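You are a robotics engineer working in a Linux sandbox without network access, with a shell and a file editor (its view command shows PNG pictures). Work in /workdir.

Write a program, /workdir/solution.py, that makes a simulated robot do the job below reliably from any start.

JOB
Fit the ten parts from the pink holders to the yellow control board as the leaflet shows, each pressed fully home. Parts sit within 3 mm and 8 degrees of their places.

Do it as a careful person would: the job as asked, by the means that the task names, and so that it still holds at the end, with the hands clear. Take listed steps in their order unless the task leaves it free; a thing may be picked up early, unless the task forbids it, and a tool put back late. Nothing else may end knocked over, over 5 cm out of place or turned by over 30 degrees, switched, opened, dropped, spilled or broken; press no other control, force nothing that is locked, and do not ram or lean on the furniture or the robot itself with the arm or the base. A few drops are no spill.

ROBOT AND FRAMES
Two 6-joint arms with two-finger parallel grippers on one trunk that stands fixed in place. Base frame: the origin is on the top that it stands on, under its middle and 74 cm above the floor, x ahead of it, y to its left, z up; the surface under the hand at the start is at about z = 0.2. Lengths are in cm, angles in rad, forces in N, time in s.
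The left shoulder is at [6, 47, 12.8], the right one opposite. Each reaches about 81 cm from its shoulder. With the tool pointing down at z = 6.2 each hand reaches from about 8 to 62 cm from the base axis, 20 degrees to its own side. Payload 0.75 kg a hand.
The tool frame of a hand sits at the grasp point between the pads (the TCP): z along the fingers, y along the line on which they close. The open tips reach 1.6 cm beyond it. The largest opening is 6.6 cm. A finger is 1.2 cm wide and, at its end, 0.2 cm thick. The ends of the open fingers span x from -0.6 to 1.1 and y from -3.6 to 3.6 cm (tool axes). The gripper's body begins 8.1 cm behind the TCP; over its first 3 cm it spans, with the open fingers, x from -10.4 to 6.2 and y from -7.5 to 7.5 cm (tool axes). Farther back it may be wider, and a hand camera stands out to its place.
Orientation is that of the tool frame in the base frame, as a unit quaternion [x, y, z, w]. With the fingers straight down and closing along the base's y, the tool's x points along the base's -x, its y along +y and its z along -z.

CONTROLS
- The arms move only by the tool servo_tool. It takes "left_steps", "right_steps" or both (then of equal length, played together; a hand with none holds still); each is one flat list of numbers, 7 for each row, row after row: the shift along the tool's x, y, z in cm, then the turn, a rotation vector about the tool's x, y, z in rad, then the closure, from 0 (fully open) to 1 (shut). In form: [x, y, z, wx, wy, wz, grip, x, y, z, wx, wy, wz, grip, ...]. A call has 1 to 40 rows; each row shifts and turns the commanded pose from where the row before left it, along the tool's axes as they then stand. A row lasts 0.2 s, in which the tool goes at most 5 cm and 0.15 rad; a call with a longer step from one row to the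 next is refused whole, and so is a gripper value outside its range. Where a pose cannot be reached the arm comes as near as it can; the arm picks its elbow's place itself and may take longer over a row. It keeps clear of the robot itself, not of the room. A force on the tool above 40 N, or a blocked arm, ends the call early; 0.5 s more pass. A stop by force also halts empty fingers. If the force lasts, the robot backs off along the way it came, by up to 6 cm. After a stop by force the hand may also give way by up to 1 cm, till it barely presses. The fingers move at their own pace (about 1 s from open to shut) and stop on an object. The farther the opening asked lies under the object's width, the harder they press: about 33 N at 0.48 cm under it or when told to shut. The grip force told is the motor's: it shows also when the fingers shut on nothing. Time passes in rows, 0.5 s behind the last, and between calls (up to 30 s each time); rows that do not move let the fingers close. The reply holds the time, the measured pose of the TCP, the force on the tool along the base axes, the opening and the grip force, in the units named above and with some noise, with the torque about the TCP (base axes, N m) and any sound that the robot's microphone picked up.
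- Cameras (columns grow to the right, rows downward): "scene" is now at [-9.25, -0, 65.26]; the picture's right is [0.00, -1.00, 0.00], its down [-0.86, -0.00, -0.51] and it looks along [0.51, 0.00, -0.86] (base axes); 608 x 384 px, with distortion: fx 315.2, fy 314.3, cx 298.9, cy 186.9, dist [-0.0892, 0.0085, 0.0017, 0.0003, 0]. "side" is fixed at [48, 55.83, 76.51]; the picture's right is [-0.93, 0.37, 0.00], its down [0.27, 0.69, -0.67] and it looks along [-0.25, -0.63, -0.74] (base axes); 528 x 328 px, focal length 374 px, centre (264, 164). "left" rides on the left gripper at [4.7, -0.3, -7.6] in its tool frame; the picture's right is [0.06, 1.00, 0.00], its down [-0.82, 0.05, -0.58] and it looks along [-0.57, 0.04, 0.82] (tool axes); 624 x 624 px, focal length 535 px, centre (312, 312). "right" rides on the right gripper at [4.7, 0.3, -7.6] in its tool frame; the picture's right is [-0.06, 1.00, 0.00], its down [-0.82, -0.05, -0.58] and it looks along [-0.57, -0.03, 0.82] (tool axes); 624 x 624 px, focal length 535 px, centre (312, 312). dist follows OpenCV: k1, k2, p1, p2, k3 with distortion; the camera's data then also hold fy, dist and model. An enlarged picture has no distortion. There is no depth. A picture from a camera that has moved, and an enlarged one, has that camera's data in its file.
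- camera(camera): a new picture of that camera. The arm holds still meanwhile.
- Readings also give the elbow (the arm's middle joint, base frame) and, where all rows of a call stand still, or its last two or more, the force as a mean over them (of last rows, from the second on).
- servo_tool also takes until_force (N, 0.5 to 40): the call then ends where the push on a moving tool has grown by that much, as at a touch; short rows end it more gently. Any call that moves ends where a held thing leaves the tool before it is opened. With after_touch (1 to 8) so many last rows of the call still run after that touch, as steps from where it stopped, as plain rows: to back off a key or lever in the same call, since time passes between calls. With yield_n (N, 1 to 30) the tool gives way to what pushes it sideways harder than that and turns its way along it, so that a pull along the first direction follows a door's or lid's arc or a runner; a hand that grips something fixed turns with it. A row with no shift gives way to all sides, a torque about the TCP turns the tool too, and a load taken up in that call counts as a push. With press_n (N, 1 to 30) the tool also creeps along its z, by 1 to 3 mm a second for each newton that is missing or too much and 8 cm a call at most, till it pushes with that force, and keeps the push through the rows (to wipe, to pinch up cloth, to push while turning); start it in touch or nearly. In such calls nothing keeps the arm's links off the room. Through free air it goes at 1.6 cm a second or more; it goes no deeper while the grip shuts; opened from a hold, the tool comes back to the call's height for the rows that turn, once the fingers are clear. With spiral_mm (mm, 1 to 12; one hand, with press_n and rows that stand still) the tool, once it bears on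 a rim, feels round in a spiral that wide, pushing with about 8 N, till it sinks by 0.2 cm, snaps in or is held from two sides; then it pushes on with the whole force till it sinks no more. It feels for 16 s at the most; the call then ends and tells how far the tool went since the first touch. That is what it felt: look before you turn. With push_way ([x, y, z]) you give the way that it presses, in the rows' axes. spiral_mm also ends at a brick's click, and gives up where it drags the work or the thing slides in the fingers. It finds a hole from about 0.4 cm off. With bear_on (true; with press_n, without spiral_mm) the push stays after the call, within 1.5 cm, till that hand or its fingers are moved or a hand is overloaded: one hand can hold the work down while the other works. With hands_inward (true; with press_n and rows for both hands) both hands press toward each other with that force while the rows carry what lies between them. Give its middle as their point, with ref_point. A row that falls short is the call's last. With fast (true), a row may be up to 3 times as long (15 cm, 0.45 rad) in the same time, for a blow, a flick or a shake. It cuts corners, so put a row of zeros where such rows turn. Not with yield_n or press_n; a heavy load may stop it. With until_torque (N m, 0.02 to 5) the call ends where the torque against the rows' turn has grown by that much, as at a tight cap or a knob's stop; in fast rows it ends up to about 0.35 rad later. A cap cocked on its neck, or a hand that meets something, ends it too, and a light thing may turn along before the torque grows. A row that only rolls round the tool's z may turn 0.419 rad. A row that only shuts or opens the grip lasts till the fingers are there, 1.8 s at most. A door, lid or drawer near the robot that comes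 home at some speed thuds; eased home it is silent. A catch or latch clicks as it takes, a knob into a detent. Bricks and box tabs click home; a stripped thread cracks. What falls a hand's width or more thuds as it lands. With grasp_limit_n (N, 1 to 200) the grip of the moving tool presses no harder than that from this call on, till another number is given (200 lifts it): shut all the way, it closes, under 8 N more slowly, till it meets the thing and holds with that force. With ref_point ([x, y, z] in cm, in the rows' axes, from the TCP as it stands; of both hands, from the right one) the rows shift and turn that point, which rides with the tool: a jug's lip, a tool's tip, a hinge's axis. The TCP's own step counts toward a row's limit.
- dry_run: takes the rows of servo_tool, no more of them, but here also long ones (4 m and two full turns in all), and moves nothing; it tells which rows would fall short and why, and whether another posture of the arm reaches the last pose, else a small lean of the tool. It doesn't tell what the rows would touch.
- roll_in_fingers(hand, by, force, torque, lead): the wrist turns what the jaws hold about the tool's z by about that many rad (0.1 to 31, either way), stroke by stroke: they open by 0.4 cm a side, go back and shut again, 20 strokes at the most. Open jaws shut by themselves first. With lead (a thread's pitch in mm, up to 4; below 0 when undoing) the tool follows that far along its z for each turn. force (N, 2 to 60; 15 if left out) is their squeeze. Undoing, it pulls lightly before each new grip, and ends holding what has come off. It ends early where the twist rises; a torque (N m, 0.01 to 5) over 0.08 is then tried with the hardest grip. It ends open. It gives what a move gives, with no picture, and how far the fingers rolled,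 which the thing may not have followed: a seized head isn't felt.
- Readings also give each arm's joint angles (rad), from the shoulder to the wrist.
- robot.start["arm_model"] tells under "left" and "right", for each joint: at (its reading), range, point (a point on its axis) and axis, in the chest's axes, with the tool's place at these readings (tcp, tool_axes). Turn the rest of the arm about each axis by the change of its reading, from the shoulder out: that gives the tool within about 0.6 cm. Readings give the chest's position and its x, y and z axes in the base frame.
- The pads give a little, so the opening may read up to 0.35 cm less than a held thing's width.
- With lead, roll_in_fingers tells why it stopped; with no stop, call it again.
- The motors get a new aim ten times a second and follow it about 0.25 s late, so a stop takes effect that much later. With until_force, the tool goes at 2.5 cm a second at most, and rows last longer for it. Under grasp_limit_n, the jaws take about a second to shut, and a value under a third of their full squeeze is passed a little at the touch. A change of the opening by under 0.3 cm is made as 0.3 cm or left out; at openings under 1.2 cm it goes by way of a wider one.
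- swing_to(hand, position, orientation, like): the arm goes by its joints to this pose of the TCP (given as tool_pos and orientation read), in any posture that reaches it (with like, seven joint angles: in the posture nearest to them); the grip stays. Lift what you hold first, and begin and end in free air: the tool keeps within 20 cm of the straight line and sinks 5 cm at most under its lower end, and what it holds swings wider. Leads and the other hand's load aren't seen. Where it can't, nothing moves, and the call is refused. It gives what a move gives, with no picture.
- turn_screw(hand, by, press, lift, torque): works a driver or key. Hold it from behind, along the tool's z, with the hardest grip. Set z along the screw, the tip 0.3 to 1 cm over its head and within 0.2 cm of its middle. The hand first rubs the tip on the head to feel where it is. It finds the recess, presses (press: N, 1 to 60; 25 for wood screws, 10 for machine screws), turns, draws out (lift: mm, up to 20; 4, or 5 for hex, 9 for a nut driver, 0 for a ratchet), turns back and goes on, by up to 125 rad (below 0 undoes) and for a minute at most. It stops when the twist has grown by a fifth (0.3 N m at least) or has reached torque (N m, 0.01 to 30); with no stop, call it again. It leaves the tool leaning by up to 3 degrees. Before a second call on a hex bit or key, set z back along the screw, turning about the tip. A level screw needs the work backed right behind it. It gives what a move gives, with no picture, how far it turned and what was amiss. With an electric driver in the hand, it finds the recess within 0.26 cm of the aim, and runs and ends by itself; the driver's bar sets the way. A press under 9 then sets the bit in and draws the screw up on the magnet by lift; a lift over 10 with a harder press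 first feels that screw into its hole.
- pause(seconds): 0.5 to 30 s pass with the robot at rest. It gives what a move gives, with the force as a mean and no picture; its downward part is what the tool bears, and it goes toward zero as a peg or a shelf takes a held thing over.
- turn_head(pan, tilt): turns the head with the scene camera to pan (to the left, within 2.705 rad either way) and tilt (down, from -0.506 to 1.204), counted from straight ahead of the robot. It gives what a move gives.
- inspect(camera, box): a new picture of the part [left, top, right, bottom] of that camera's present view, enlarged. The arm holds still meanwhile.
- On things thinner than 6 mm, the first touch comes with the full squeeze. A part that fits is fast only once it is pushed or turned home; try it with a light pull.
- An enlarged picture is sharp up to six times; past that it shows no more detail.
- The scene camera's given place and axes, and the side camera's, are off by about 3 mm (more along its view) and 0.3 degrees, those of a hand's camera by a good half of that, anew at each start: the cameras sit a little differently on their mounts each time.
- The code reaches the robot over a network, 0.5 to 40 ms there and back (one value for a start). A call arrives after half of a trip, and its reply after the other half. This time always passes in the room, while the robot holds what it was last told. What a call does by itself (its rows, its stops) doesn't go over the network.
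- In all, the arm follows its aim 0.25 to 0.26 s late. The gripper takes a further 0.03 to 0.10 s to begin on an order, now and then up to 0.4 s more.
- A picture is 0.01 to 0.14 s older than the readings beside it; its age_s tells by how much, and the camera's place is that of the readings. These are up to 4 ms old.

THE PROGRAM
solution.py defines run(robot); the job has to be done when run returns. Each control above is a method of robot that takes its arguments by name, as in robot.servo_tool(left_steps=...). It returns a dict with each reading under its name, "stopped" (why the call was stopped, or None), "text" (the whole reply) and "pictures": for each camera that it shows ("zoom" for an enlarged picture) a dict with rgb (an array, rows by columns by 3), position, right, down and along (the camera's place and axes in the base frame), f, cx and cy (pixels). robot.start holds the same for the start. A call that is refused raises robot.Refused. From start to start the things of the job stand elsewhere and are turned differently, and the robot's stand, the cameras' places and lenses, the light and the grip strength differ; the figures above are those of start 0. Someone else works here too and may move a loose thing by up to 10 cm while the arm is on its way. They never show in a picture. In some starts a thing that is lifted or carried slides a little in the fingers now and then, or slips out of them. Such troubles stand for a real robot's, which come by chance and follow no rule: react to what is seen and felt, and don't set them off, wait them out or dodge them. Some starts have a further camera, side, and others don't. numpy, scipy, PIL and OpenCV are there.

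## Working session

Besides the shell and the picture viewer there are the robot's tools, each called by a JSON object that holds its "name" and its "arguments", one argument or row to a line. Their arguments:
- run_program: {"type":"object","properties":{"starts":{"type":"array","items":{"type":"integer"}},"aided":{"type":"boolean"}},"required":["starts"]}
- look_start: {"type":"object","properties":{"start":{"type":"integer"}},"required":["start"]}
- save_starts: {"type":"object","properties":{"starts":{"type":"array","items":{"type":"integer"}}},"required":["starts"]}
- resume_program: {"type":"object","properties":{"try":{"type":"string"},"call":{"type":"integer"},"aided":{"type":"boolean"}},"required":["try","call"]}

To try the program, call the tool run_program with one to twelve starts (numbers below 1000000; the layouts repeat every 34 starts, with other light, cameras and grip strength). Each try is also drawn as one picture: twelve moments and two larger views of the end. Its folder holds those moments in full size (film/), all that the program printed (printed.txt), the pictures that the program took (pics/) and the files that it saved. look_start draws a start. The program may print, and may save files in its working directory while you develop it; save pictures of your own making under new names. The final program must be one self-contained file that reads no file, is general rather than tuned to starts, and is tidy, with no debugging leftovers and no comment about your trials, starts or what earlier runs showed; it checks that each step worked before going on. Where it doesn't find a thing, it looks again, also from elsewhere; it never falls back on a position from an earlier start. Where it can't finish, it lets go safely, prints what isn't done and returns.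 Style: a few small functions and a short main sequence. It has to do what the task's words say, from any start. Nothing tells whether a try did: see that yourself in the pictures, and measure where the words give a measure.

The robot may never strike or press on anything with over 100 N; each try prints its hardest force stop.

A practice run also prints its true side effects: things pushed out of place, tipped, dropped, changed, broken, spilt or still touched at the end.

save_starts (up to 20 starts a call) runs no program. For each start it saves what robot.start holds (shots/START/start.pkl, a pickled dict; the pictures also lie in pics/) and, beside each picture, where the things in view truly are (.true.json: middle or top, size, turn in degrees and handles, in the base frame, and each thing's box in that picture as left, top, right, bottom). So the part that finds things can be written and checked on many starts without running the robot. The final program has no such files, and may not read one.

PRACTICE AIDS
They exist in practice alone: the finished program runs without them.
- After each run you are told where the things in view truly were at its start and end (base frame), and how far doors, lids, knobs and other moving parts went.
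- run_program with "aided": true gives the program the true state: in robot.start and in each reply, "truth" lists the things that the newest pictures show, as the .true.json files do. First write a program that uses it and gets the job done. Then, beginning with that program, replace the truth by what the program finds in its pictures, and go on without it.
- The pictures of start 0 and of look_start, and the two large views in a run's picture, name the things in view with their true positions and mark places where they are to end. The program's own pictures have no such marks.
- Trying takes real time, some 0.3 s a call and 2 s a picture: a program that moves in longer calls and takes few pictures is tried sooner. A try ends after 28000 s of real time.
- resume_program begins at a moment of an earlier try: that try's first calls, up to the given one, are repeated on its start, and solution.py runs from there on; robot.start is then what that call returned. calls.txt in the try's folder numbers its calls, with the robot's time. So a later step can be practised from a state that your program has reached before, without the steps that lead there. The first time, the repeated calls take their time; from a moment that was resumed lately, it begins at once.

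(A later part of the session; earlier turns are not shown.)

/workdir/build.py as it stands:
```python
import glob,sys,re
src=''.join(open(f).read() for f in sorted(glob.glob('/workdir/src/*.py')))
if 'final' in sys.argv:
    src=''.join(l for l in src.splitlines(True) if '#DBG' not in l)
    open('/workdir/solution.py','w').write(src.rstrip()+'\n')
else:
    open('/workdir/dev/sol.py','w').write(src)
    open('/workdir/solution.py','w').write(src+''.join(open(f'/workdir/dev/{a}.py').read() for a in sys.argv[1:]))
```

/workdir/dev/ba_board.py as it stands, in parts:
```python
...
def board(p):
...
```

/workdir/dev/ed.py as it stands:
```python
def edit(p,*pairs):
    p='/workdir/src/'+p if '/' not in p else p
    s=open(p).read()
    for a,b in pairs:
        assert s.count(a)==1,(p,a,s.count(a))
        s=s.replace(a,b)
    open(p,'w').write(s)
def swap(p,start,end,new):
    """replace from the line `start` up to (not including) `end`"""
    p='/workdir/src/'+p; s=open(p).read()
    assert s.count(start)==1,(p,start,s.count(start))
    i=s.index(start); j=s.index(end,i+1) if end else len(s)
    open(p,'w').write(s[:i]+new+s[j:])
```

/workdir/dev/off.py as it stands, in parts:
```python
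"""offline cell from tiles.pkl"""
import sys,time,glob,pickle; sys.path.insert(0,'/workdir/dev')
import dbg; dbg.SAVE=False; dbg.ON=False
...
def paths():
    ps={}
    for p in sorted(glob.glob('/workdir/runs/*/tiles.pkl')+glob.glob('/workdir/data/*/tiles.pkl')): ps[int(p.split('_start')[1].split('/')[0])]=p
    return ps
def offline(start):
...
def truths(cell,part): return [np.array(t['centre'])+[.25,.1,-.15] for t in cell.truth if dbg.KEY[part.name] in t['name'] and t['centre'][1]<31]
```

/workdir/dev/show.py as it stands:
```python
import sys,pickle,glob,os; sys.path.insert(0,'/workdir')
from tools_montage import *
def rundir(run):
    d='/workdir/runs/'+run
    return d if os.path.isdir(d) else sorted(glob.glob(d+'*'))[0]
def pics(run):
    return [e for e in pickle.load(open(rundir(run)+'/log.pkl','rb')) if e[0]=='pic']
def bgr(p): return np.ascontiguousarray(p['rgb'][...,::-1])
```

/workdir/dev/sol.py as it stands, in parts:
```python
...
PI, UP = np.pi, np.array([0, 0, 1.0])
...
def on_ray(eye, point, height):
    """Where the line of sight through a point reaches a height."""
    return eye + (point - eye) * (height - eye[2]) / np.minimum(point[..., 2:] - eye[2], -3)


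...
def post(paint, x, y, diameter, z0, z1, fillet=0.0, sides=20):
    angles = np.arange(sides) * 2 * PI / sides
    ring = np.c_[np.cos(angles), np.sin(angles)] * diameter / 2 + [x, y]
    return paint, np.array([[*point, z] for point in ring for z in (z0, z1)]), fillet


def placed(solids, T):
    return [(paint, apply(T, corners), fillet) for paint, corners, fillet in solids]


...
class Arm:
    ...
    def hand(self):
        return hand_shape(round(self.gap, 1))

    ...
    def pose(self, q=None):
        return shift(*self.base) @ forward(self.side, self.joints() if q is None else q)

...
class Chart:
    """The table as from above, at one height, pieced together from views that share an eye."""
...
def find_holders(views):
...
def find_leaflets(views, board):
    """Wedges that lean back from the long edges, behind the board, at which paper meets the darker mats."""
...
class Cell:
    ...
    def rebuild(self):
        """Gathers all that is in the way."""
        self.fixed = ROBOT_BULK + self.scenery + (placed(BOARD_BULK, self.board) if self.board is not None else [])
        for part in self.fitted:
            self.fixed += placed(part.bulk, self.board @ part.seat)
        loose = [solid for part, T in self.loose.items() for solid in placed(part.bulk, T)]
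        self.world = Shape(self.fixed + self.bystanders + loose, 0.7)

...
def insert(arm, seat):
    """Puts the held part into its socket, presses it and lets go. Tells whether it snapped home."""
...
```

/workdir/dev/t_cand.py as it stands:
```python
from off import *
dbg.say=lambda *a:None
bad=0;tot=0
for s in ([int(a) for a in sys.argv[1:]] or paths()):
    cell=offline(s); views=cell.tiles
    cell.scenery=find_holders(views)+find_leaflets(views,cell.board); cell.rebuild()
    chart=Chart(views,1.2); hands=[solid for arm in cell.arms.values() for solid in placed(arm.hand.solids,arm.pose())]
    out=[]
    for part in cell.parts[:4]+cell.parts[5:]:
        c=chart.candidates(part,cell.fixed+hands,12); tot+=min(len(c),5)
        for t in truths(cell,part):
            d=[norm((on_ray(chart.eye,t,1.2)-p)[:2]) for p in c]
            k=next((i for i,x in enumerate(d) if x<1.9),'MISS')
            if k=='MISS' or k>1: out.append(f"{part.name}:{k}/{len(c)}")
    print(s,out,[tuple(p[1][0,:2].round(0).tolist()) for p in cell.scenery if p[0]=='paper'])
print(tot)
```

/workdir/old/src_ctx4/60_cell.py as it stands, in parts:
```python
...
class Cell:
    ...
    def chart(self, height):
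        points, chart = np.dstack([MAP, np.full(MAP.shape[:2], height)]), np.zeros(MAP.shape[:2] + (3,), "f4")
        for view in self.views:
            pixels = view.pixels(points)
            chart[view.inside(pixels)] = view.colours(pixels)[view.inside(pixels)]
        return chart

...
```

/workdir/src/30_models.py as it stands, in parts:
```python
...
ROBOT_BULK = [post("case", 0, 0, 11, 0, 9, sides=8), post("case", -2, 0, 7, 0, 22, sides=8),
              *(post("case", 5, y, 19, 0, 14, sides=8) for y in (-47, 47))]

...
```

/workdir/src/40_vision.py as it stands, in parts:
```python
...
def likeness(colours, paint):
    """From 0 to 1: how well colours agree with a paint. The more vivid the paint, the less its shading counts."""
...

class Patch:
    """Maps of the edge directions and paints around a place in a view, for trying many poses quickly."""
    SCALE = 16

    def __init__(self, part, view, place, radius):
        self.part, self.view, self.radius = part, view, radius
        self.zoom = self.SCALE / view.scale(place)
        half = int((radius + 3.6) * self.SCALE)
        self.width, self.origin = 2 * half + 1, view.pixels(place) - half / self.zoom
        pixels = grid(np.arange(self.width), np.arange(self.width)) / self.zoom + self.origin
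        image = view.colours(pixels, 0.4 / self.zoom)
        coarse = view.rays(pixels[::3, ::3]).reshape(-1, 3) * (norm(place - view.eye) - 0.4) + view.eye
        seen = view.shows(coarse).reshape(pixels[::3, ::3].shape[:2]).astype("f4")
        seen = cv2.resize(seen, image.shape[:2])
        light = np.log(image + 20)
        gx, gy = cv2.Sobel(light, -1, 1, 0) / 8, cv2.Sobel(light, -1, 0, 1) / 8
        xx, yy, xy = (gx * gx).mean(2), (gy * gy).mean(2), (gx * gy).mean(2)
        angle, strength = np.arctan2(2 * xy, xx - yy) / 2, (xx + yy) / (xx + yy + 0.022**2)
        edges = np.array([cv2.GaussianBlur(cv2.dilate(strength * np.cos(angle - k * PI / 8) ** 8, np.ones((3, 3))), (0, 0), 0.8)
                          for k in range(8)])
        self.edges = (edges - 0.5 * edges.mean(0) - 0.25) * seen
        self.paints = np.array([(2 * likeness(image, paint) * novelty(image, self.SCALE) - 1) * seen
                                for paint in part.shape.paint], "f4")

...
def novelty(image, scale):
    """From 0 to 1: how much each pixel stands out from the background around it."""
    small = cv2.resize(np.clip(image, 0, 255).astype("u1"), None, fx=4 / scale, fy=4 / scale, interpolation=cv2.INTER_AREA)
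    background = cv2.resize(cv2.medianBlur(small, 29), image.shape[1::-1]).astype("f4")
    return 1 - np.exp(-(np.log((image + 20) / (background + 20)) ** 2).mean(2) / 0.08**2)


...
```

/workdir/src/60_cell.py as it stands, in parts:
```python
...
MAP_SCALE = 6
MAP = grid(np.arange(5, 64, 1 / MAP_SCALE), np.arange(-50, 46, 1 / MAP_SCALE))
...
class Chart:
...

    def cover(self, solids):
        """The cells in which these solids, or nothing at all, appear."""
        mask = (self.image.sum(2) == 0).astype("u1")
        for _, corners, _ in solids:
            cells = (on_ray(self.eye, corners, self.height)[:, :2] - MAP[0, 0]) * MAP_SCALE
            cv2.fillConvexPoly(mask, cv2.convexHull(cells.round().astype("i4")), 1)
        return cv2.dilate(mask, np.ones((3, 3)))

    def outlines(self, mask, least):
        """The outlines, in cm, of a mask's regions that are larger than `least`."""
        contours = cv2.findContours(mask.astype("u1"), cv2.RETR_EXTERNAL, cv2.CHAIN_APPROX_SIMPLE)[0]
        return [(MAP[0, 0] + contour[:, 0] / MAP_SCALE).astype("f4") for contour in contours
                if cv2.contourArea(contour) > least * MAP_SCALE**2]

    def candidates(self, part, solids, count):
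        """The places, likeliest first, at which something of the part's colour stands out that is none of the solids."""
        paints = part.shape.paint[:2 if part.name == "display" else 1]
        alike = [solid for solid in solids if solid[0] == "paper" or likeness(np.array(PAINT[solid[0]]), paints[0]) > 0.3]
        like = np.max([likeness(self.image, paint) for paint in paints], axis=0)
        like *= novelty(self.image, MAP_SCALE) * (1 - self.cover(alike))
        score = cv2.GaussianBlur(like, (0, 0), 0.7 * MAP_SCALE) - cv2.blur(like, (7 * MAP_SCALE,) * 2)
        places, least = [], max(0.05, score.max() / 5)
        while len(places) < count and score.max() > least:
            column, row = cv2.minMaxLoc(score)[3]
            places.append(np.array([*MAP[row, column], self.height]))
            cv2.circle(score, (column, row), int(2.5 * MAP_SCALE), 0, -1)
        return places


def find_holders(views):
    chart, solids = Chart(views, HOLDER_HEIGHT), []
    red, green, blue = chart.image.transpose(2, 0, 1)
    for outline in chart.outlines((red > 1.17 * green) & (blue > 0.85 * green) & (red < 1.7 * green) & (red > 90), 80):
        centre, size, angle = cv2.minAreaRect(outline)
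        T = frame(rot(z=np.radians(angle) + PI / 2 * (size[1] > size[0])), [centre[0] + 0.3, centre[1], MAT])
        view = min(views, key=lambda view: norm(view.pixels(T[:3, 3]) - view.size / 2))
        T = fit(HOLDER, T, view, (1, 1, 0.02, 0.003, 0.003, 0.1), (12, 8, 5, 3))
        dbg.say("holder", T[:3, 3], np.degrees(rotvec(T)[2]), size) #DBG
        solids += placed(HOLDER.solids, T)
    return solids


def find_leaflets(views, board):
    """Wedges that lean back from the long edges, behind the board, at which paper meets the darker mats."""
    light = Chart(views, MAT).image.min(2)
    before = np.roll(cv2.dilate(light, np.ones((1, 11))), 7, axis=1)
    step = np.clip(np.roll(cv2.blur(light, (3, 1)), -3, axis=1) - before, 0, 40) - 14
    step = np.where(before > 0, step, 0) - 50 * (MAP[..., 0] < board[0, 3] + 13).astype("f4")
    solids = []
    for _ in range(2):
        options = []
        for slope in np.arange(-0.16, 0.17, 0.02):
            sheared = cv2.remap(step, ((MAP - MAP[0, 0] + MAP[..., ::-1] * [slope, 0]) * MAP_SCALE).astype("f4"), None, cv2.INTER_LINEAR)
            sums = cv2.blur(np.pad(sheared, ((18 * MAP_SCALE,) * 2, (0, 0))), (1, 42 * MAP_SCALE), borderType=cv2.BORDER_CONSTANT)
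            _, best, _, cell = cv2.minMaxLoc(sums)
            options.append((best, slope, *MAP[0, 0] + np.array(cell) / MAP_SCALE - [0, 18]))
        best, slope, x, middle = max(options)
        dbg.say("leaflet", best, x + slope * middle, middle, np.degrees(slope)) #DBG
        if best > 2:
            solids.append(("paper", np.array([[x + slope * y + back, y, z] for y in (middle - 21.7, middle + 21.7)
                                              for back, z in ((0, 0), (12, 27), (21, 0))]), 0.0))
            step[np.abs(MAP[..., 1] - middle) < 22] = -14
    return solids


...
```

View /workdir/tmp/a.png

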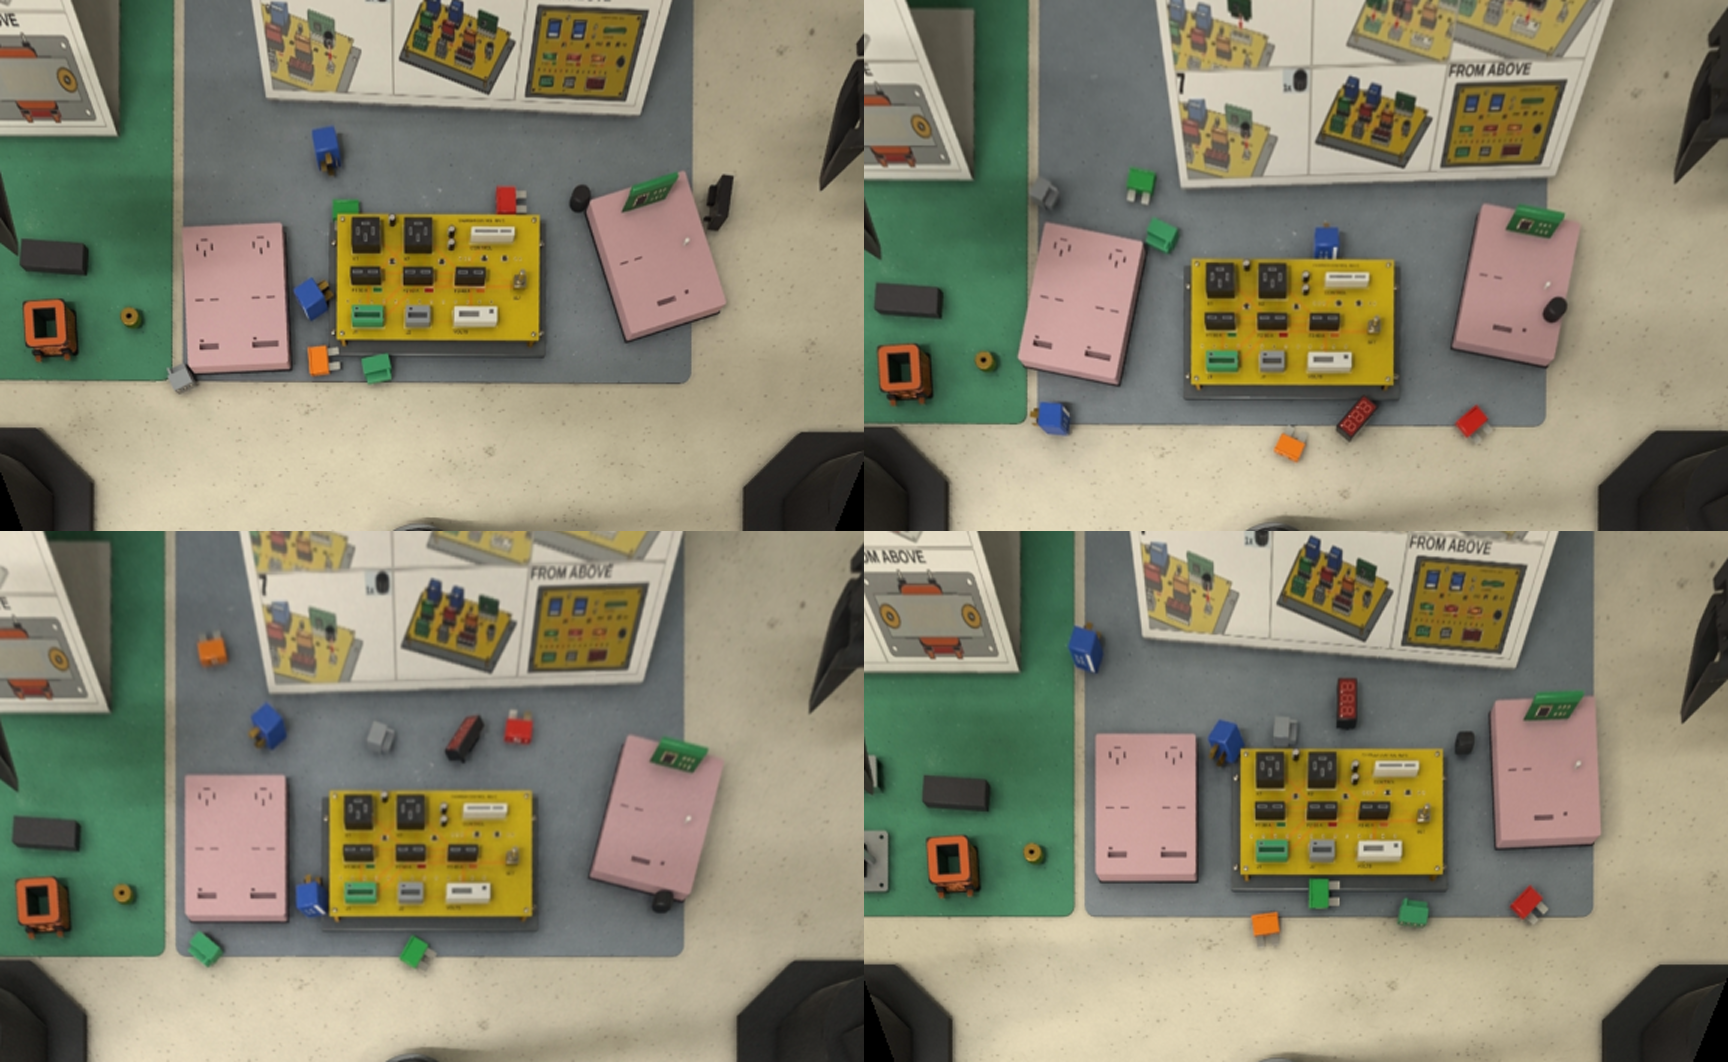

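```bash
cd /workdir && cp -r src old/src_ctx6a && python3 - <<'E'
import sys; sys.path.insert(0,'dev'); from ed import *
swap('60_cell.py','    def cover(self, solids):','    def outlines(self','''    def cover(self, solids):
        """The cells in which nothing appears, or one of these solids other than the bare board and holders."""
        mask = (self.image.sum(2) == 0).astype("u1")
        for paint, corners, _ in sorted(solids, key=lambda solid: solid[1][:, 2].max()):
            bare = paint in ("pink", "yellow")
            corners = corners[corners[:, 2] > corners[:, 2].max() - 0.1] if bare else corners
            hull = cv2.convexHull(((on_ray(self.eye, corners, self.height)[:, :2] - MAP[0, 0]) * MAP_SCALE).round().astype("i4"))
            cv2.fillConvexPoly(mask, hull, int(not bare))
            cv2.polylines(mask, [hull], True, 1)
        return cv2.dilate(mask, np.ones((3, 3)))

''')
swap('60_cell.py','    def candidates(self','def find_holders','''    def candidates(self, part, solids, count):
        """The places, likeliest first, of things that have edges running all ways and are none of the solids."""
        free = 1 - self.cover(solids).astype("f4")
        xx, yy, xy = gradients(self.image)
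        xx, yy, xy = [cv2.GaussianBlur(moment * free / (xx + yy + 0.015**2), (0, 0), 0.9 * MAP_SCALE) for moment in (xx, yy, xy)]
        like = np.max([likeness(self.image, paint) for paint in part.shape.paint[:2 if part.name == "display" else 1]], axis=0)
        like = cv2.GaussianBlur(like * novelty(self.image, MAP_SCALE) * free, (0, 0), 0.6 * MAP_SCALE)
        score, places = np.sqrt(np.maximum(xx * yy - xy * xy, 0)) * (like + 0.05), []
        least = max(0.003, score.max() / (2 * count))
        while len(places) < count and score.max() > least:
            column, row = cv2.minMaxLoc(score)[3]
            places.append(np.array([*MAP[row, column], self.height]))
            cv2.circle(score, (column, row), int(2.5 * MAP_SCALE), 0, -1)
        return places


''')
edit('40_vision.py',('''        light = np.log(image + 20)
        gx, gy = cv2.Sobel(light, -1, 1, 0) / 8, cv2.Sobel(light, -1, 0, 1) / 8
        xx, yy, xy = (gx * gx).mean(2), (gy * gy).mean(2), (gx * gy).mean(2)
''','''        xx, yy, xy = gradients(image)
'''),('''class Patch:
''','''def gradients(image):
    """The products of the brightness's slopes along x and y at each pixel: xx, yy and xy."""
    light = np.log(image + 20)
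    gx, gy = cv2.Sobel(light, -1, 1, 0) / 8, cv2.Sobel(light, -1, 0, 1) / 8
    return (gx * gx).mean(2), (gy * gy).mean(2), (gx * gy).mean(2)


class Patch:
'''))
edit('60_cell.py',("- 50 * (MAP[..., 0] < board[0, 3] + 13).astype(\"f4\")","- 50 * (np.abs(MAP[..., 0] - board[0, 3] - 21) > 8).astype(\"f4\")"))
E
python3 build.py; cd dev; python3 t_cand.py
```

```text
34 ['controller card:2/12', 'grey plug:6/12', 'knob:5/12'] [(46.0, -31.0), (44.0, 34.0)]
35 ['controller card:2/12'] [(53.0, -25.0), (49.0, 33.0)]
36 ['controller card:3/12', 'grey plug:2/12', 'knob:2/12'] [(52.0, -26.0), (49.0, 33.0)]
37 ['controller card:5/12', 'display:4/12'] [(45.0, -21.0), (44.0, 34.0)]
38 ['controller card:2/12', 'display:3/12', 'knob:3/12'] [(45.0, -32.0), (44.0, 34.0)]
39 ['controller card:2/12', 'grey plug:6/12', 'display:2/12'] [(47.0, -23.0), (44.0, 33.0)]
40 ['controller card:4/12', 'knob:4/12'] [(48.0, -26.0), (44.0, 34.0)]
41 ['controller card:2/12', 'grey plug:9/12', 'display:6/12'] [(50.0, -28.0), (49.0, 28.0)]
42 ['controller card:2/12', 'display:5/12'] [(45.0, -25.0), (44.0, 34.0)]
43 ['controller card:2/12', 'grey plug:7/12', 'knob:2/12'] [(52.0, -21.0), (49.0, 34.0)]
44 ['relay K1:2/12', 'controller card:2/12', 'grey plug:MISS/12', 'display:2/12'] [(45.0, -31.0), (44.0, 33.0)]
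45 ['controller card:MISS/12', 'knob:2/12'] [(48.0, -27.0), (44.0, 34.0)]
540
```

```bash
cd /workdir/dev && cat > /tmp/v.py <<'E'
import sys; sys.path.insert(0,'/workdir/dev')
from off import *
dbg.say=lambda *a:None
ims=[]
for s,k in eval(sys.argv[1]):
    cell=offline(s); views=cell.tiles; chart=Chart(cell.tiles,1.2)
    cell.scenery=find_holders(views)+find_leaflets(views,cell.board); cell.rebuild()
    hands=[solid for arm in cell.arms.values() for solid in placed(arm.hand.solids,arm.pose())]
    img=np.clip(chart.image[...,::-1],0,255); m=chart.cover(cell.fixed+hands)
    img=np.where(m[...,None],img*.6+[60,0,60],img).astype('u1').transpose(1,0,2)[::-1,::-1]
    img=cv2.resize(img,None,fx=1.5,fy=1.5,interpolation=cv2.INTER_CUBIC)
    for i,p in enumerate(chart.candidates(cell.parts[k],cell.fixed+hands,12)):
        u=(int((46-p[1])*9),int((64-p[0])*9)); cv2.circle(img,u,10,(0,255,255),1); cv2.putText(img,str(i),(u[0]+10,u[1]),0,.5,(0,255,255),1)
    ims.append(img)
cv2.imwrite('/workdir/tmp/a.png',np.vstack([np.hstack(ims[:2]),np.hstack(ims[2:])]))
E
python3 /tmp/v.py "[(44,7),(45,5),(41,7),(42,8)]"
```

```text
(no output)
```

View /workdir/tmp/a.png

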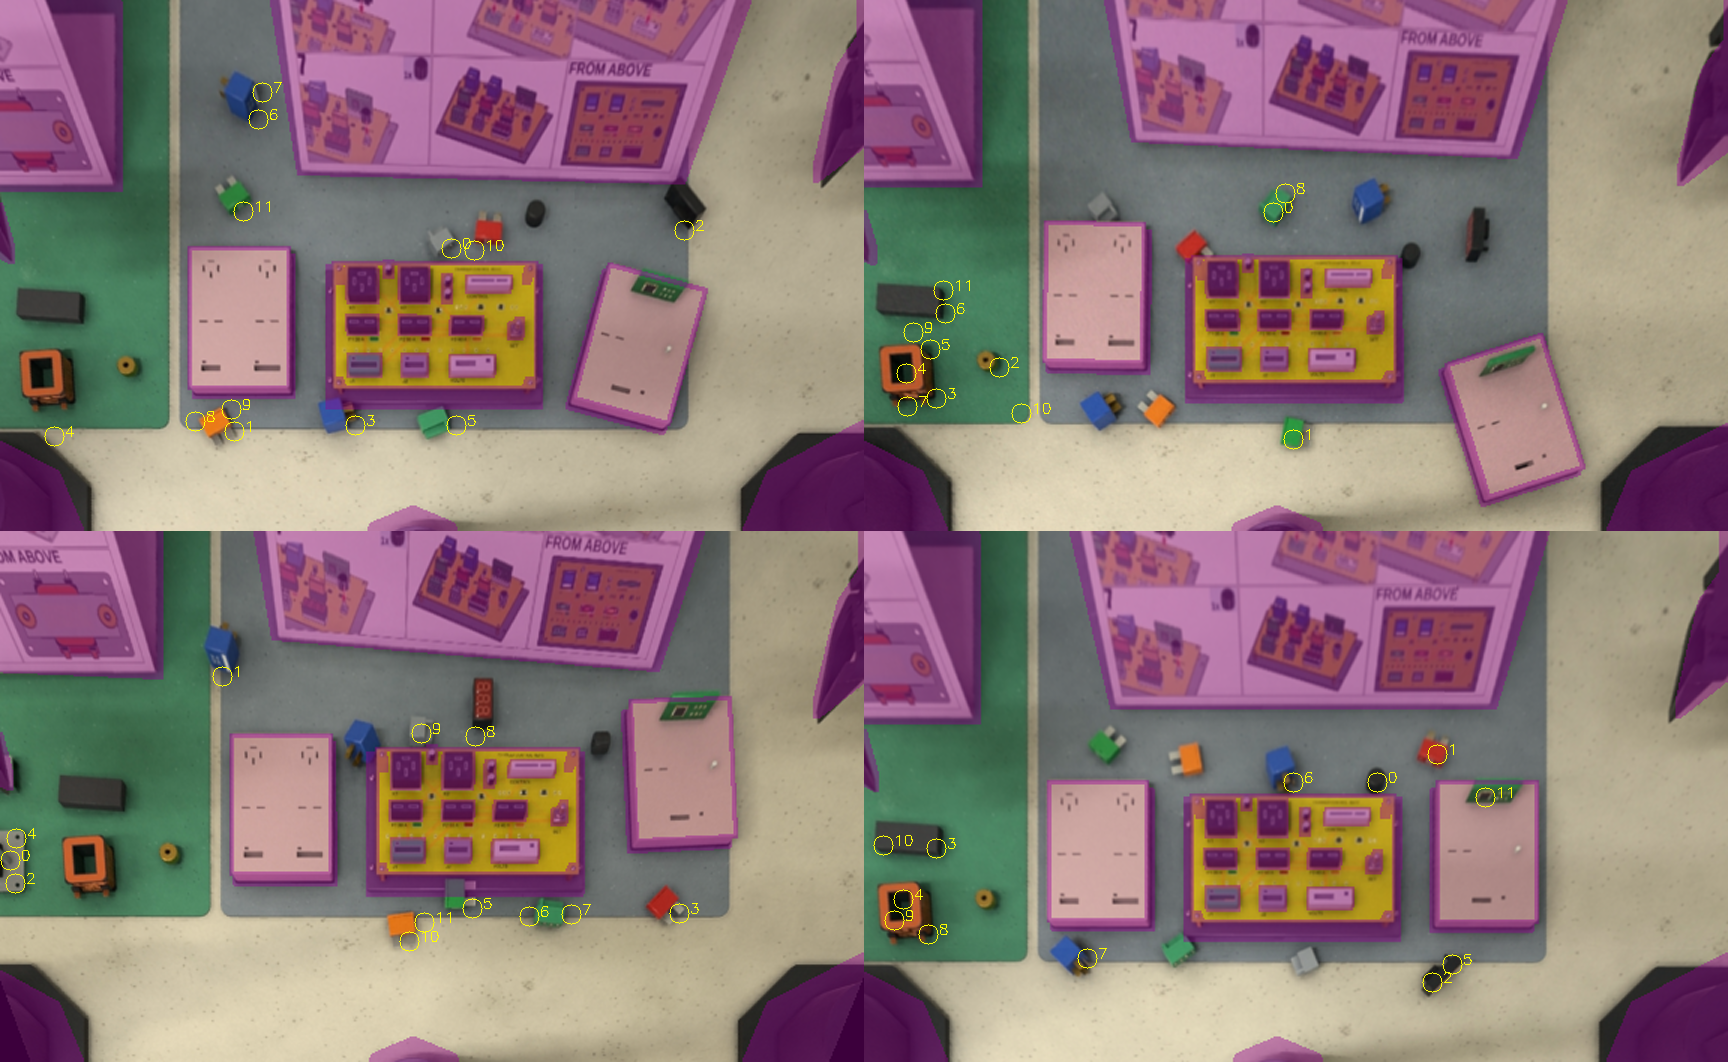

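```bash
cd /workdir && python3 - <<'E'
import sys; sys.path.insert(0,'dev'); from ed import *
swap('60_cell.py','    def candidates(self','def find_holders','''    def foreground(self, solids):
        """From 0 to 1: how surely a cell shows a small thing, whose colour goes on far in no direction."""
        light, covered = np.log(self.image + 20), self.cover(solids)
        around, contrast = np.where(covered[..., None], 0, light), np.inf
        for angle in np.arange(16) * PI / 8:
            steps = [np.round(reach * MAP_SCALE * np.array([np.sin(angle), np.cos(angle)])).astype(int) for reach in (3, 5.5)]
            contrast = np.minimum(contrast, np.maximum(*(((np.roll(around, step, (0, 1)) - light) ** 2).mean(2) for step in steps)))
        return cv2.erode((1 - np.exp(-contrast / 0.06**2)) * (1 - covered), np.ones((2, 2)))

    def candidates(self, part, foreground, count):
        """The places of things, those with most of the part's colour first."""
        like = np.max([likeness(self.image, paint) for paint in part.shape.paint[:2 if part.name == "display" else 1]], axis=0)
        score, places = cv2.GaussianBlur(foreground * (like + 0.15), (0, 0), 0.8 * MAP_SCALE), []
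        peaks = (score == cv2.dilate(score, np.ones((2 * MAP_SCALE + 1,) * 2))) & (score > max(0.015, score.max() / count**1.2))
        return [np.array([*place, self.height]) for place in MAP[peaks][np.argsort(-score[peaks])[:count]]]


''')
edit('40_vision.py',('''        xx, yy, xy = gradients(image)
''','''        light = np.log(image + 20)
        gx, gy = cv2.Sobel(light, -1, 1, 0) / 8, cv2.Sobel(light, -1, 0, 1) / 8
        xx, yy, xy = (gx * gx).mean(2), (gy * gy).mean(2), (gx * gy).mean(2)
'''))
swap('40_vision.py','def gradients(image)','class Patch','')
E
sed -i 's/chart.candidates(part,cell.fixed+hands,12)/chart.candidates(part,fg,20)/; s/^    out=\[\]/    out=[]; fg=chart.foreground(cell.fixed+hands)/' dev/t_cand.py
sed -i 's/chart.candidates(cell.parts\[k\],cell.fixed+hands,12)/chart.candidates(cell.parts[k],fg,20)/; s/m=chart.cover(cell.fixed+hands)/m=chart.cover(cell.fixed+hands); fg=chart.foreground(cell.fixed+hands); img=img*.6+fg[...,None]*100/' /tmp/v.py; cp /tmp/v.py dev/v_cand.py
python3 build.py; cd dev; python3 t_cand.py;python3 /tmp/v.py "[(44,7),(45,5),(38,7),(42,8)]"
```

```text
34 ['controller card:4/20', 'grey plug:9/20', 'knob:5/20'] [(46.0, -31.0), (44.0, 34.0)]
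35 ['controller card:3/20', 'knob:2/20'] [(53.0, -25.0), (49.0, 33.0)]
36 ['controller card:4/20', 'grey plug:3/20', 'knob:4/20'] [(52.0, -26.0), (49.0, 33.0)]
37 ['controller card:4/20', 'grey plug:4/20', 'display:3/20'] [(45.0, -21.0), (44.0, 34.0)]
38 ['controller card:4/20', 'display:4/20', 'knob:5/20'] [(45.0, -32.0), (44.0, 34.0)]
39 ['controller card:2/20', 'grey plug:6/20', 'knob:4/20'] [(47.0, -23.0), (44.0, 33.0)]
40 ['controller card:6/20', 'grey plug:15/20', 'knob:5/20'] [(48.0, -26.0), (44.0, 34.0)]
41 ['controller card:5/20', 'grey plug:12/20', 'display:MISS/20'] [(50.0, -28.0), (49.0, 28.0)]
42 ['controller card:5/20', 'knob:2/20'] [(45.0, -25.0), (44.0, 34.0)]
43 ['controller card:5/20', 'grey plug:11/20', 'knob:2/20'] [(52.0, -21.0), (49.0, 34.0)]
44 ['controller card:2/20', 'grey plug:5/20', 'knob:2/20'] [(45.0, -31.0), (44.0, 33.0)]
45 ['controller card:6/20', 'grey plug:16/20', 'knob:2/20'] [(48.0, -27.0), (44.0, 34.0)]
540
```

View /workdir/tmp/a.png

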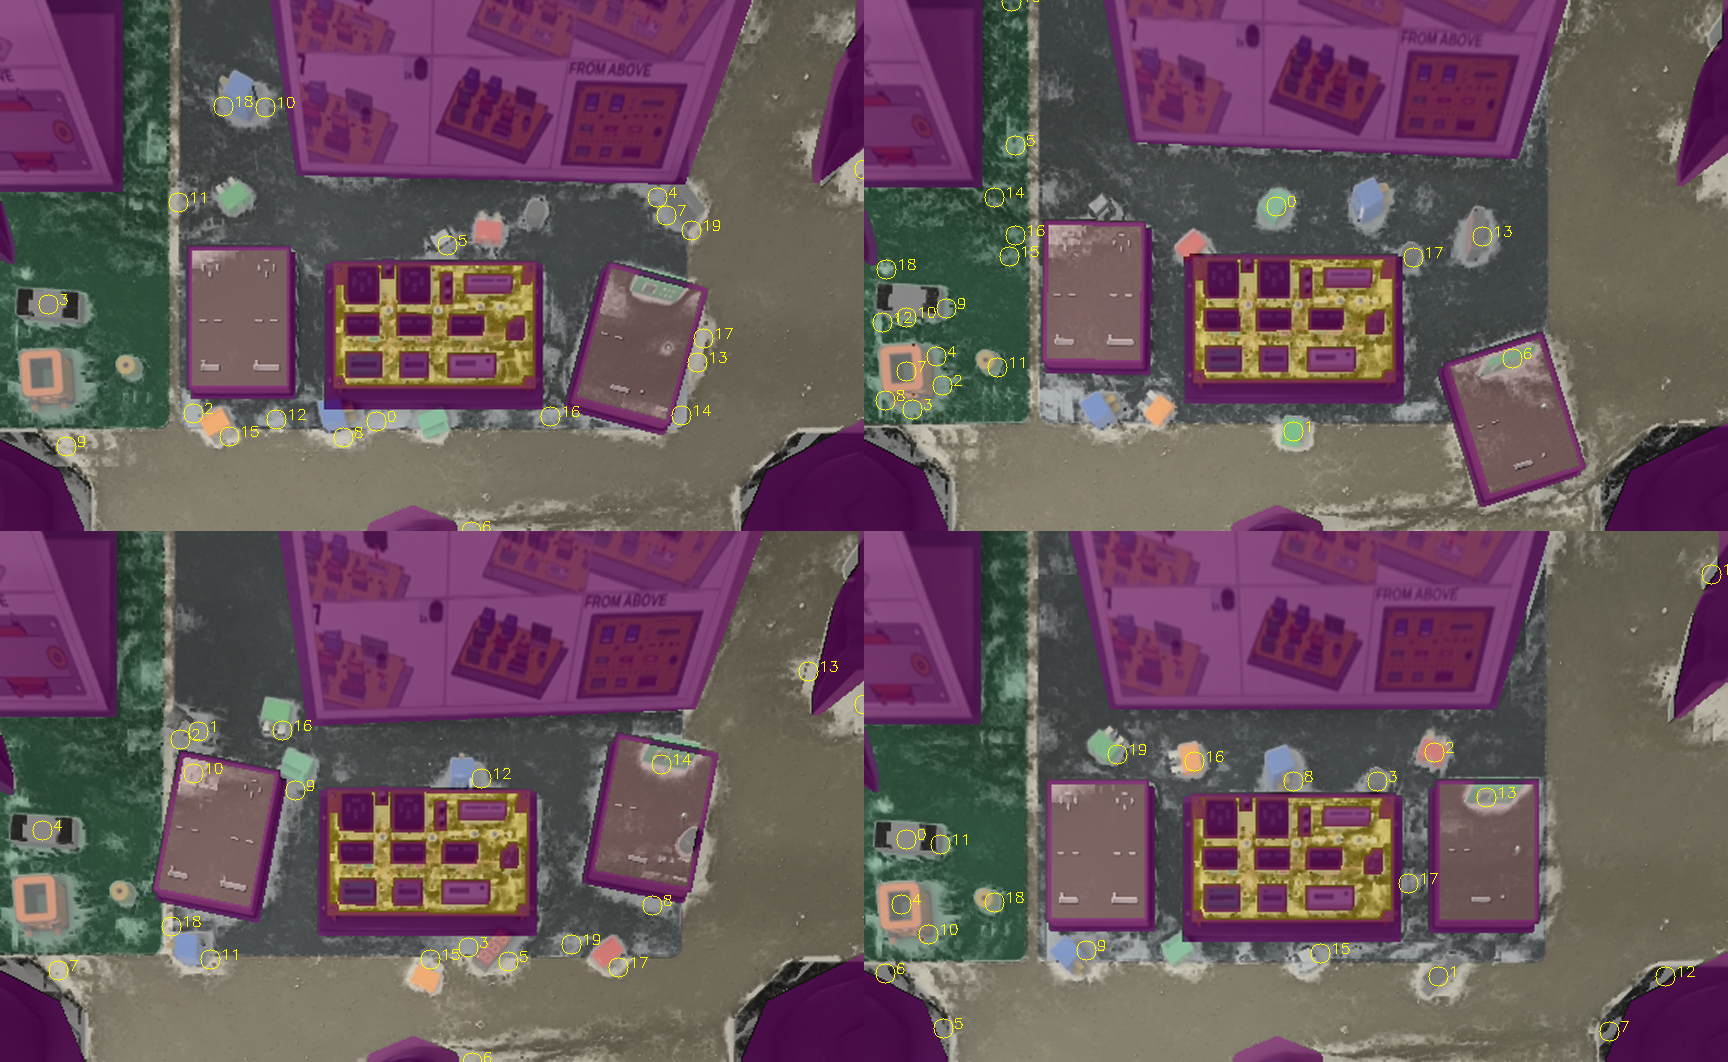

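```bash
cd /workdir && python3 - <<'E'
import sys; sys.path.insert(0,'dev'); from ed import *
swap('60_cell.py','    def foreground(self','def find_holders','''    def things(self, solids):
        """The places of small things that are none of the solids: their edges run all ways, their colour goes on in none."""
        light, free = np.log(self.image + 20), 1 - self.cover(solids).astype("f4")
        contrast = np.inf
        for angle in np.arange(16) * PI / 8:
            steps = [np.round(reach * MAP_SCALE * np.array([np.sin(angle), np.cos(angle)])).astype(int) for reach in (3, 5.5)]
            far = [((np.roll(light * free[..., None], step, (0, 1)) - light) ** 2).mean(2) for step in steps]
            contrast = np.minimum(contrast, np.maximum(*far))
        self.foreground = (1 - np.exp(-contrast / 0.1**2)) * free
        xx, yy, xy = gradients(self.image)
        weight = cv2.dilate(self.foreground, np.ones((3, 3))) * cv2.erode(free, np.ones((3, 3))) / (xx + yy + 0.03**2)
        xx, yy, xy = [cv2.GaussianBlur(moment * weight, (0, 0), 1.1 * MAP_SCALE) for moment in (xx, yy, xy)]
        score = np.sqrt(np.maximum(xx * yy - xy * xy, 0)) * cv2.GaussianBlur(self.foreground, (0, 0), 0.7 * MAP_SCALE)
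        self.score = score #DBG
        peaks = (score == cv2.dilate(score, np.ones((2 * MAP_SCALE + 1,) * 2))) & (score > 0.004)
        return np.argwhere(peaks)

    def candidates(self, part, things):
        """The things' places, those with most of the part's colour first."""
        like = np.max([likeness(self.image, paint) for paint in part.shape.paint[:2 if part.name == "display" else 1]], axis=0)
        score = cv2.GaussianBlur(self.foreground * (like + 0.05), (0, 0), 0.8 * MAP_SCALE) * self.score**0.3
        return [np.array([*MAP[tuple(cell)], self.height]) for cell in sorted(things, key=lambda cell: -score[tuple(cell)])]


''')
edit('40_vision.py',('''        light = np.log(image + 20)
        gx, gy = cv2.Sobel(light, -1, 1, 0) / 8, cv2.Sobel(light, -1, 0, 1) / 8
        xx, yy, xy = (gx * gx).mean(2), (gy * gy).mean(2), (gx * gy).mean(2)
''','''        xx, yy, xy = gradients(image)
'''),('''class Patch:
''','''def gradients(image):
    """The products of the brightness's slopes along x and y at each pixel: xx, yy and xy."""
    light = np.log(image + 20)
    gx, gy = cv2.Sobel(light, -1, 1, 0) / 8, cv2.Sobel(light, -1, 0, 1) / 8
    return (gx * gx).mean(2), (gy * gy).mean(2), (gx * gy).mean(2)


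class Patch:
'''))
E
cat > dev/t_cand.py <<'E'
from off import *
dbg.say=lambda *a:None
for s in ([int(a) for a in sys.argv[1:]] or paths()):
    cell=offline(s); views=cell.tiles
    cell.scenery=find_holders(views)+find_leaflets(views,cell.board); cell.rebuild()
    chart=Chart(views,1.2); hands=[solid for arm in cell.arms.values() for solid in placed(arm.hand.solids,arm.pose())]
    out=[]; th=chart.things(cell.fixed+hands); sc=np.array([chart.score[tuple(c)] for c in th])
    for part in cell.parts[:4]+cell.parts[5:]:
        c=chart.candidates(part,th)
        for t in truths(cell,part):
            d=[norm((on_ray(chart.eye,t,1.2)-p)[:2]) for p in c]; k=np.argmin(d)
            v=sc[np.argmin([norm(MAP[tuple(x)]-c[k][:2]) for x in th])]
            if k>1 or d[k]>1.2 or v<.03: out.append(f"{part.name[:9]}:#{k} d{d[k]:.1f} s{v*1e3:.0f}")
    print(s,[int((sc>x).sum()) for x in (.004,.01,.02)],'; '.join(out))
E
sed -i 's/chart.candidates(cell.parts\[k\],fg,20)/chart.candidates(cell.parts[k],th)/; s/fg=chart.foreground(cell.fixed+hands); img=img\*.6+fg\[...,None\]\*100/th=chart.things(cell.fixed+hands)/' /tmp/v.py; cp /tmp/v.py dev/v_cand.py
python3 build.py; cd dev; python3 t_cand.py;python3 /tmp/v.py "[(44,7),(45,5),(38,7),(41,8)]"
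```

```text
34 [71, 54, 45] relay K1:#0 d1.4 s342; controlle:#2 d0.6 s266; grey plug:#5 d1.4 s96; display:#0 d1.6 s319; knob:#3 d0.4 s111
35 [63, 48, 44] orange fu:#0 d1.3 s304; relay K1:#0 d1.3 s293; relay K1:#1 d1.4 s331; controlle:#2 d1.0 s295; display:#0 d1.6 s303; knob:#2 d0.8 s266
36 [68, 54, 46] green fus:#0 d1.7 s100; relay K1:#0 d1.8 s265; relay K1:#1 d1.6 s383; controlle:#2 d1.2 s238; green plu:#0 d1.7 s257; grey plug:#0 d1.8 s166; display:#0 d1.3 s294
37 [70, 54, 41] relay K1:#0 d1.5 s333; controlle:#2 d0.5 s218; display:#3 d1.2 s284
38 [66, 50, 41] relay K1:#1 d1.5 s324; controlle:#2 d0.6 s287; knob:#2 d0.8 s172
39 [71, 55, 44] relay K1:#0 d2.2 s331; relay K1:#1 d1.8 s270; controlle:#2 d0.7 s267; green plu:#0 d1.7 s255; display:#0 d2.3 s320
40 [66, 51, 42] relay K1:#0 d1.5 s248; controlle:#3 d0.7 s292; grey plug:#3 d1.3 s124; display:#0 d1.4 s316; knob:#4 d1.0 s136
41 [70, 48, 41] green fus:#0 d2.0 s188; relay K1:#0 d2.2 s331; relay K1:#1 d1.4 s319; controlle:#5 d0.9 s277; green plu:#0 d1.5 s247; grey plug:#4 d1.0 s102; display:#3 d1.3 s383
42 [62, 52, 45] green fus:#0 d1.3 s284; red fuse:#0 d1.6 s289; relay K1:#0 d1.3 s348; controlle:#2 d1.3 s279; green plu:#1 d1.5 s238; display:#3 d0.9 s238
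43 [61, 53, 48] controlle:#2 d0.4 s264; grey plug:#5 d1.1 s100; display:#2 d1.8 s315
44 [66, 51, 44] green fus:#0 d1.4 s278; red fuse:#0 d1.5 s277; relay K1:#1 d2.0 s260; relay K1:#0 d2.8 s324; controlle:#2 d1.0 s266; green plu:#0 d1.5 s261; grey plug:#0 d1.9 s163; display:#0 d2.1 s340
45 [75, 56, 47] relay K1:#0 d1.2 s304; controlle:#4 d1.0 s205; grey plug:#7 d1.1 s108; display:#0 d1.2 s304
```

View /workdir/tmp/a.png

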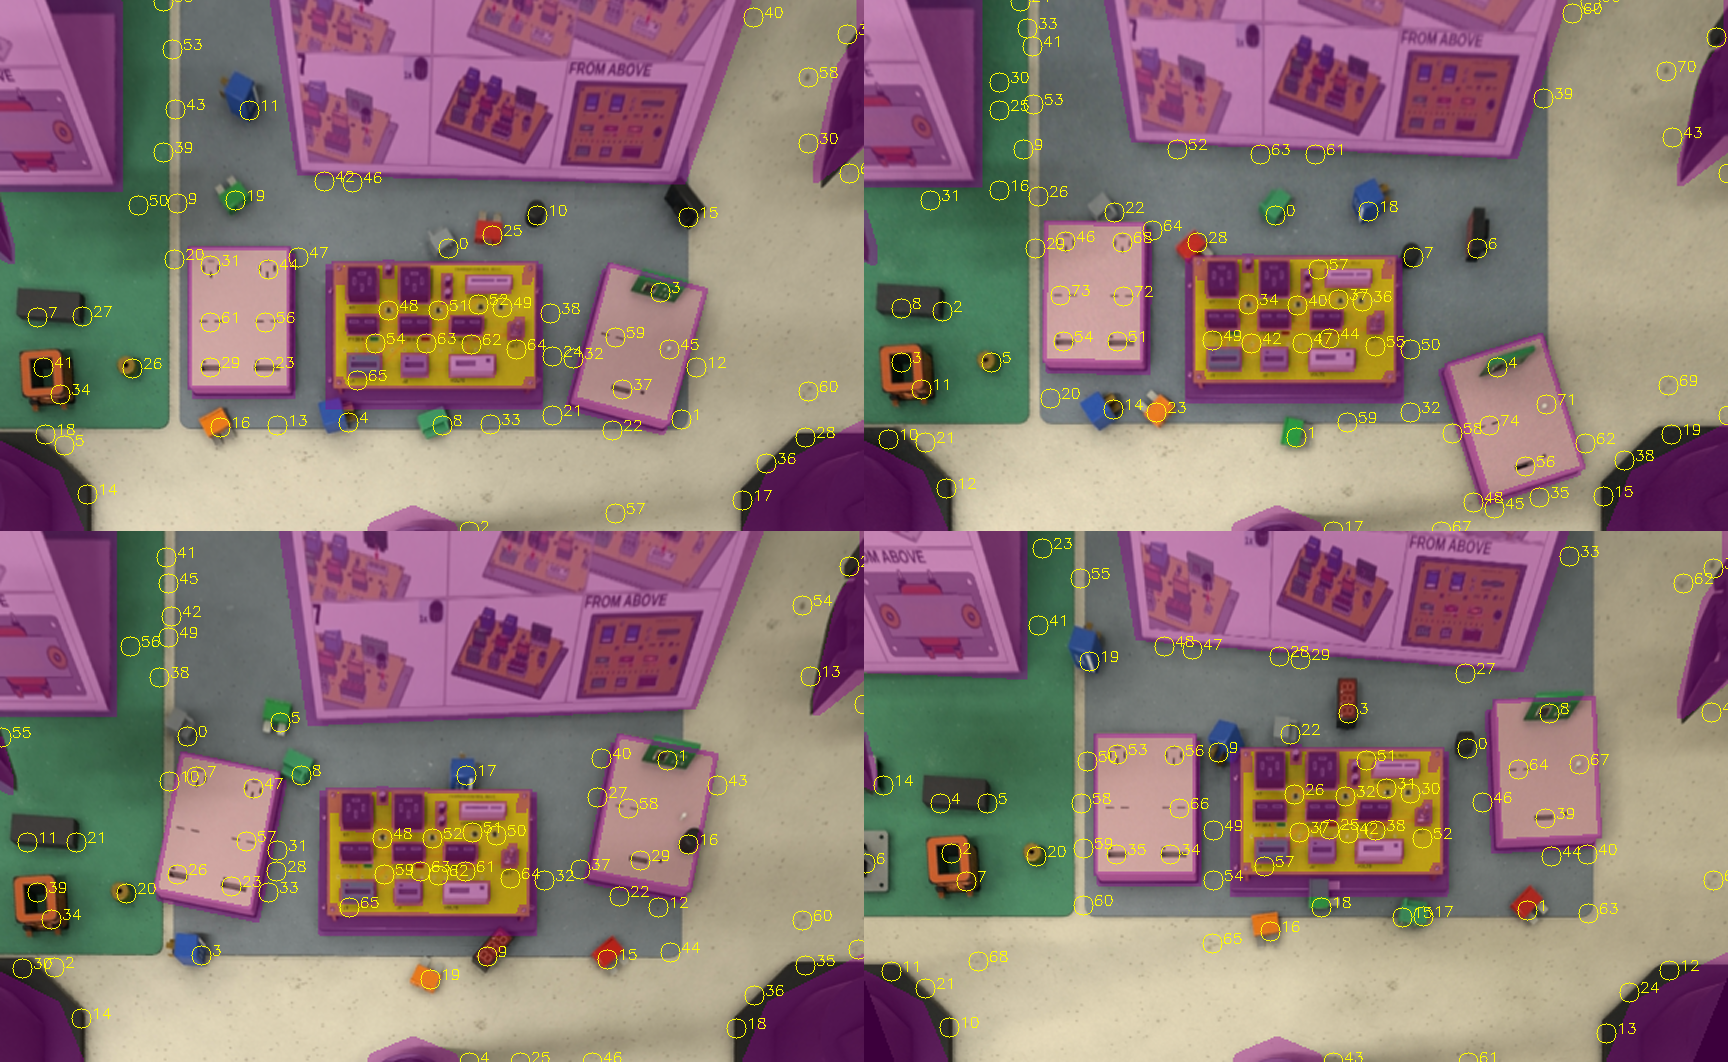

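```bash
cd /workdir && python3 - <<'E'
import sys; sys.path.insert(0,'dev'); from ed import *
swap('60_cell.py','    def things(self','def find_holders','''    def foreground(self, solids):
        """How surely each cell shows a small thing that is none of the solids.

        Such a thing's colour goes on far in no direction, and its edges run all ways."""
        light, free = np.log(self.image + 20), 1 - self.cover(solids).astype("f4")
        contrast = np.inf
        for angle in np.arange(16) * PI / 8:
            steps = [np.round(reach * MAP_SCALE * np.array([np.sin(angle), np.cos(angle)])).astype(int) for reach in (3, 5.5)]
            far = [((np.roll(light * free[..., None], step, (0, 1)) - light) ** 2).mean(2) for step in steps]
            contrast = np.minimum(contrast, np.maximum(*far))
        odd = (1 - np.exp(-contrast / 0.1**2)) * free
        xx, yy, xy = gradients(self.image)
        weight = cv2.dilate(odd, np.ones((3, 3))) * cv2.erode(free, np.ones((3, 3))) / (xx + yy + 0.03**2)
        xx, yy, xy = [cv2.GaussianBlur(moment * weight, (0, 0), 1.1 * MAP_SCALE) for moment in (xx, yy, xy)]
        return odd * np.minimum(1, (xx * yy - xy * xy) / 0.15**2)

    def candidates(self, part, foreground, count):
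        """The places of things, those with most of the part's colour first."""
        like = np.max([likeness(self.image, paint) for paint in part.shape.paint[:2 if part.name == "display" else 1]], axis=0)
        score = cv2.GaussianBlur(foreground * (like + 0.1), (0, 0), 0.9 * MAP_SCALE)
        peaks = (score == cv2.dilate(score, np.ones((3 * MAP_SCALE + 1,) * 2))) & (score > max(0.02, score.max() / 2 / count))
        return [np.array([*place, self.height]) for place in MAP[peaks][np.argsort(-score[peaks])[:count]]]


''')
edit('30_models.py',('''*(post("case", 5, y, 19, 0, 14, sides=8) for y in (-47, 47))]''','''*(post("case", 5, y, size, 0, z, sides=8) for y in (-47, 47) for size, z in ((19, 14), (25, 2)))]'''))
E
cat > dev/t_cand.py <<'E'
from off import *
dbg.say=lambda *a:None
for s in ([int(a) for a in sys.argv[1:]] or paths()):
    cell=offline(s); views=cell.tiles
    cell.scenery=find_holders(views)+find_leaflets(views,cell.board); cell.rebuild()
    chart=Chart(views,1.2); hands=[solid for arm in cell.arms.values() for solid in placed(arm.hand.solids,arm.pose())]
    out=[]; fg=chart.foreground(cell.fixed+hands); n=[]
    for part in cell.parts[:4]+cell.parts[5:]:
        c=chart.candidates(part,fg,30); n.append(len(c))
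        for t in truths(cell,part):
            d=[norm((on_ray(chart.eye,t,1.2)-p)[:2]) for p in c]; k=np.argmin(d)
            if k>1 or d[k]>1.4: out.append(f"{part.name[:9]}:#{k} d{d[k]:.1f}")
    print(s,max(n),'; '.join(out))
E
sed -i 's/chart.candidates(cell.parts\[k\],th)/chart.candidates(cell.parts[k],fg,30)/; s/th=chart.things(cell.fixed+hands)/fg=chart.foreground(cell.fixed+hands)/' /tmp/v.py; cp /tmp/v.py dev/v_cand.py
python3 build.py; cd dev; python3 t_cand.py
```

```text
34 30 controlle:#2 d1.0; grey plug:#10 d1.2; knob:#4 d0.4
35 30 controlle:#2 d1.1
36 30 green fus:#1 d1.6; controlle:#1 d1.6; grey plug:#2 d1.3
37 30 controlle:#2 d0.6; display:#2 d0.5
38 30 controlle:#2 d1.0; display:#2 d0.2
39 30 controlle:#2 d1.5
40 30 controlle:#2 d0.9; grey plug:#3 d1.0; knob:#2 d0.8
41 30 green fus:#0 d1.6; grey plug:#13 d0.9; display:#2 d2.3
42 30 controlle:#2 d1.0
43 30 controlle:#2 d0.9; grey plug:#7 d0.5
44 30 controlle:#2 d1.6; grey plug:#0 d1.7
45 30 controlle:#4 d1.1; grey plug:#8 d0.7; knob:#2 d0.2
```

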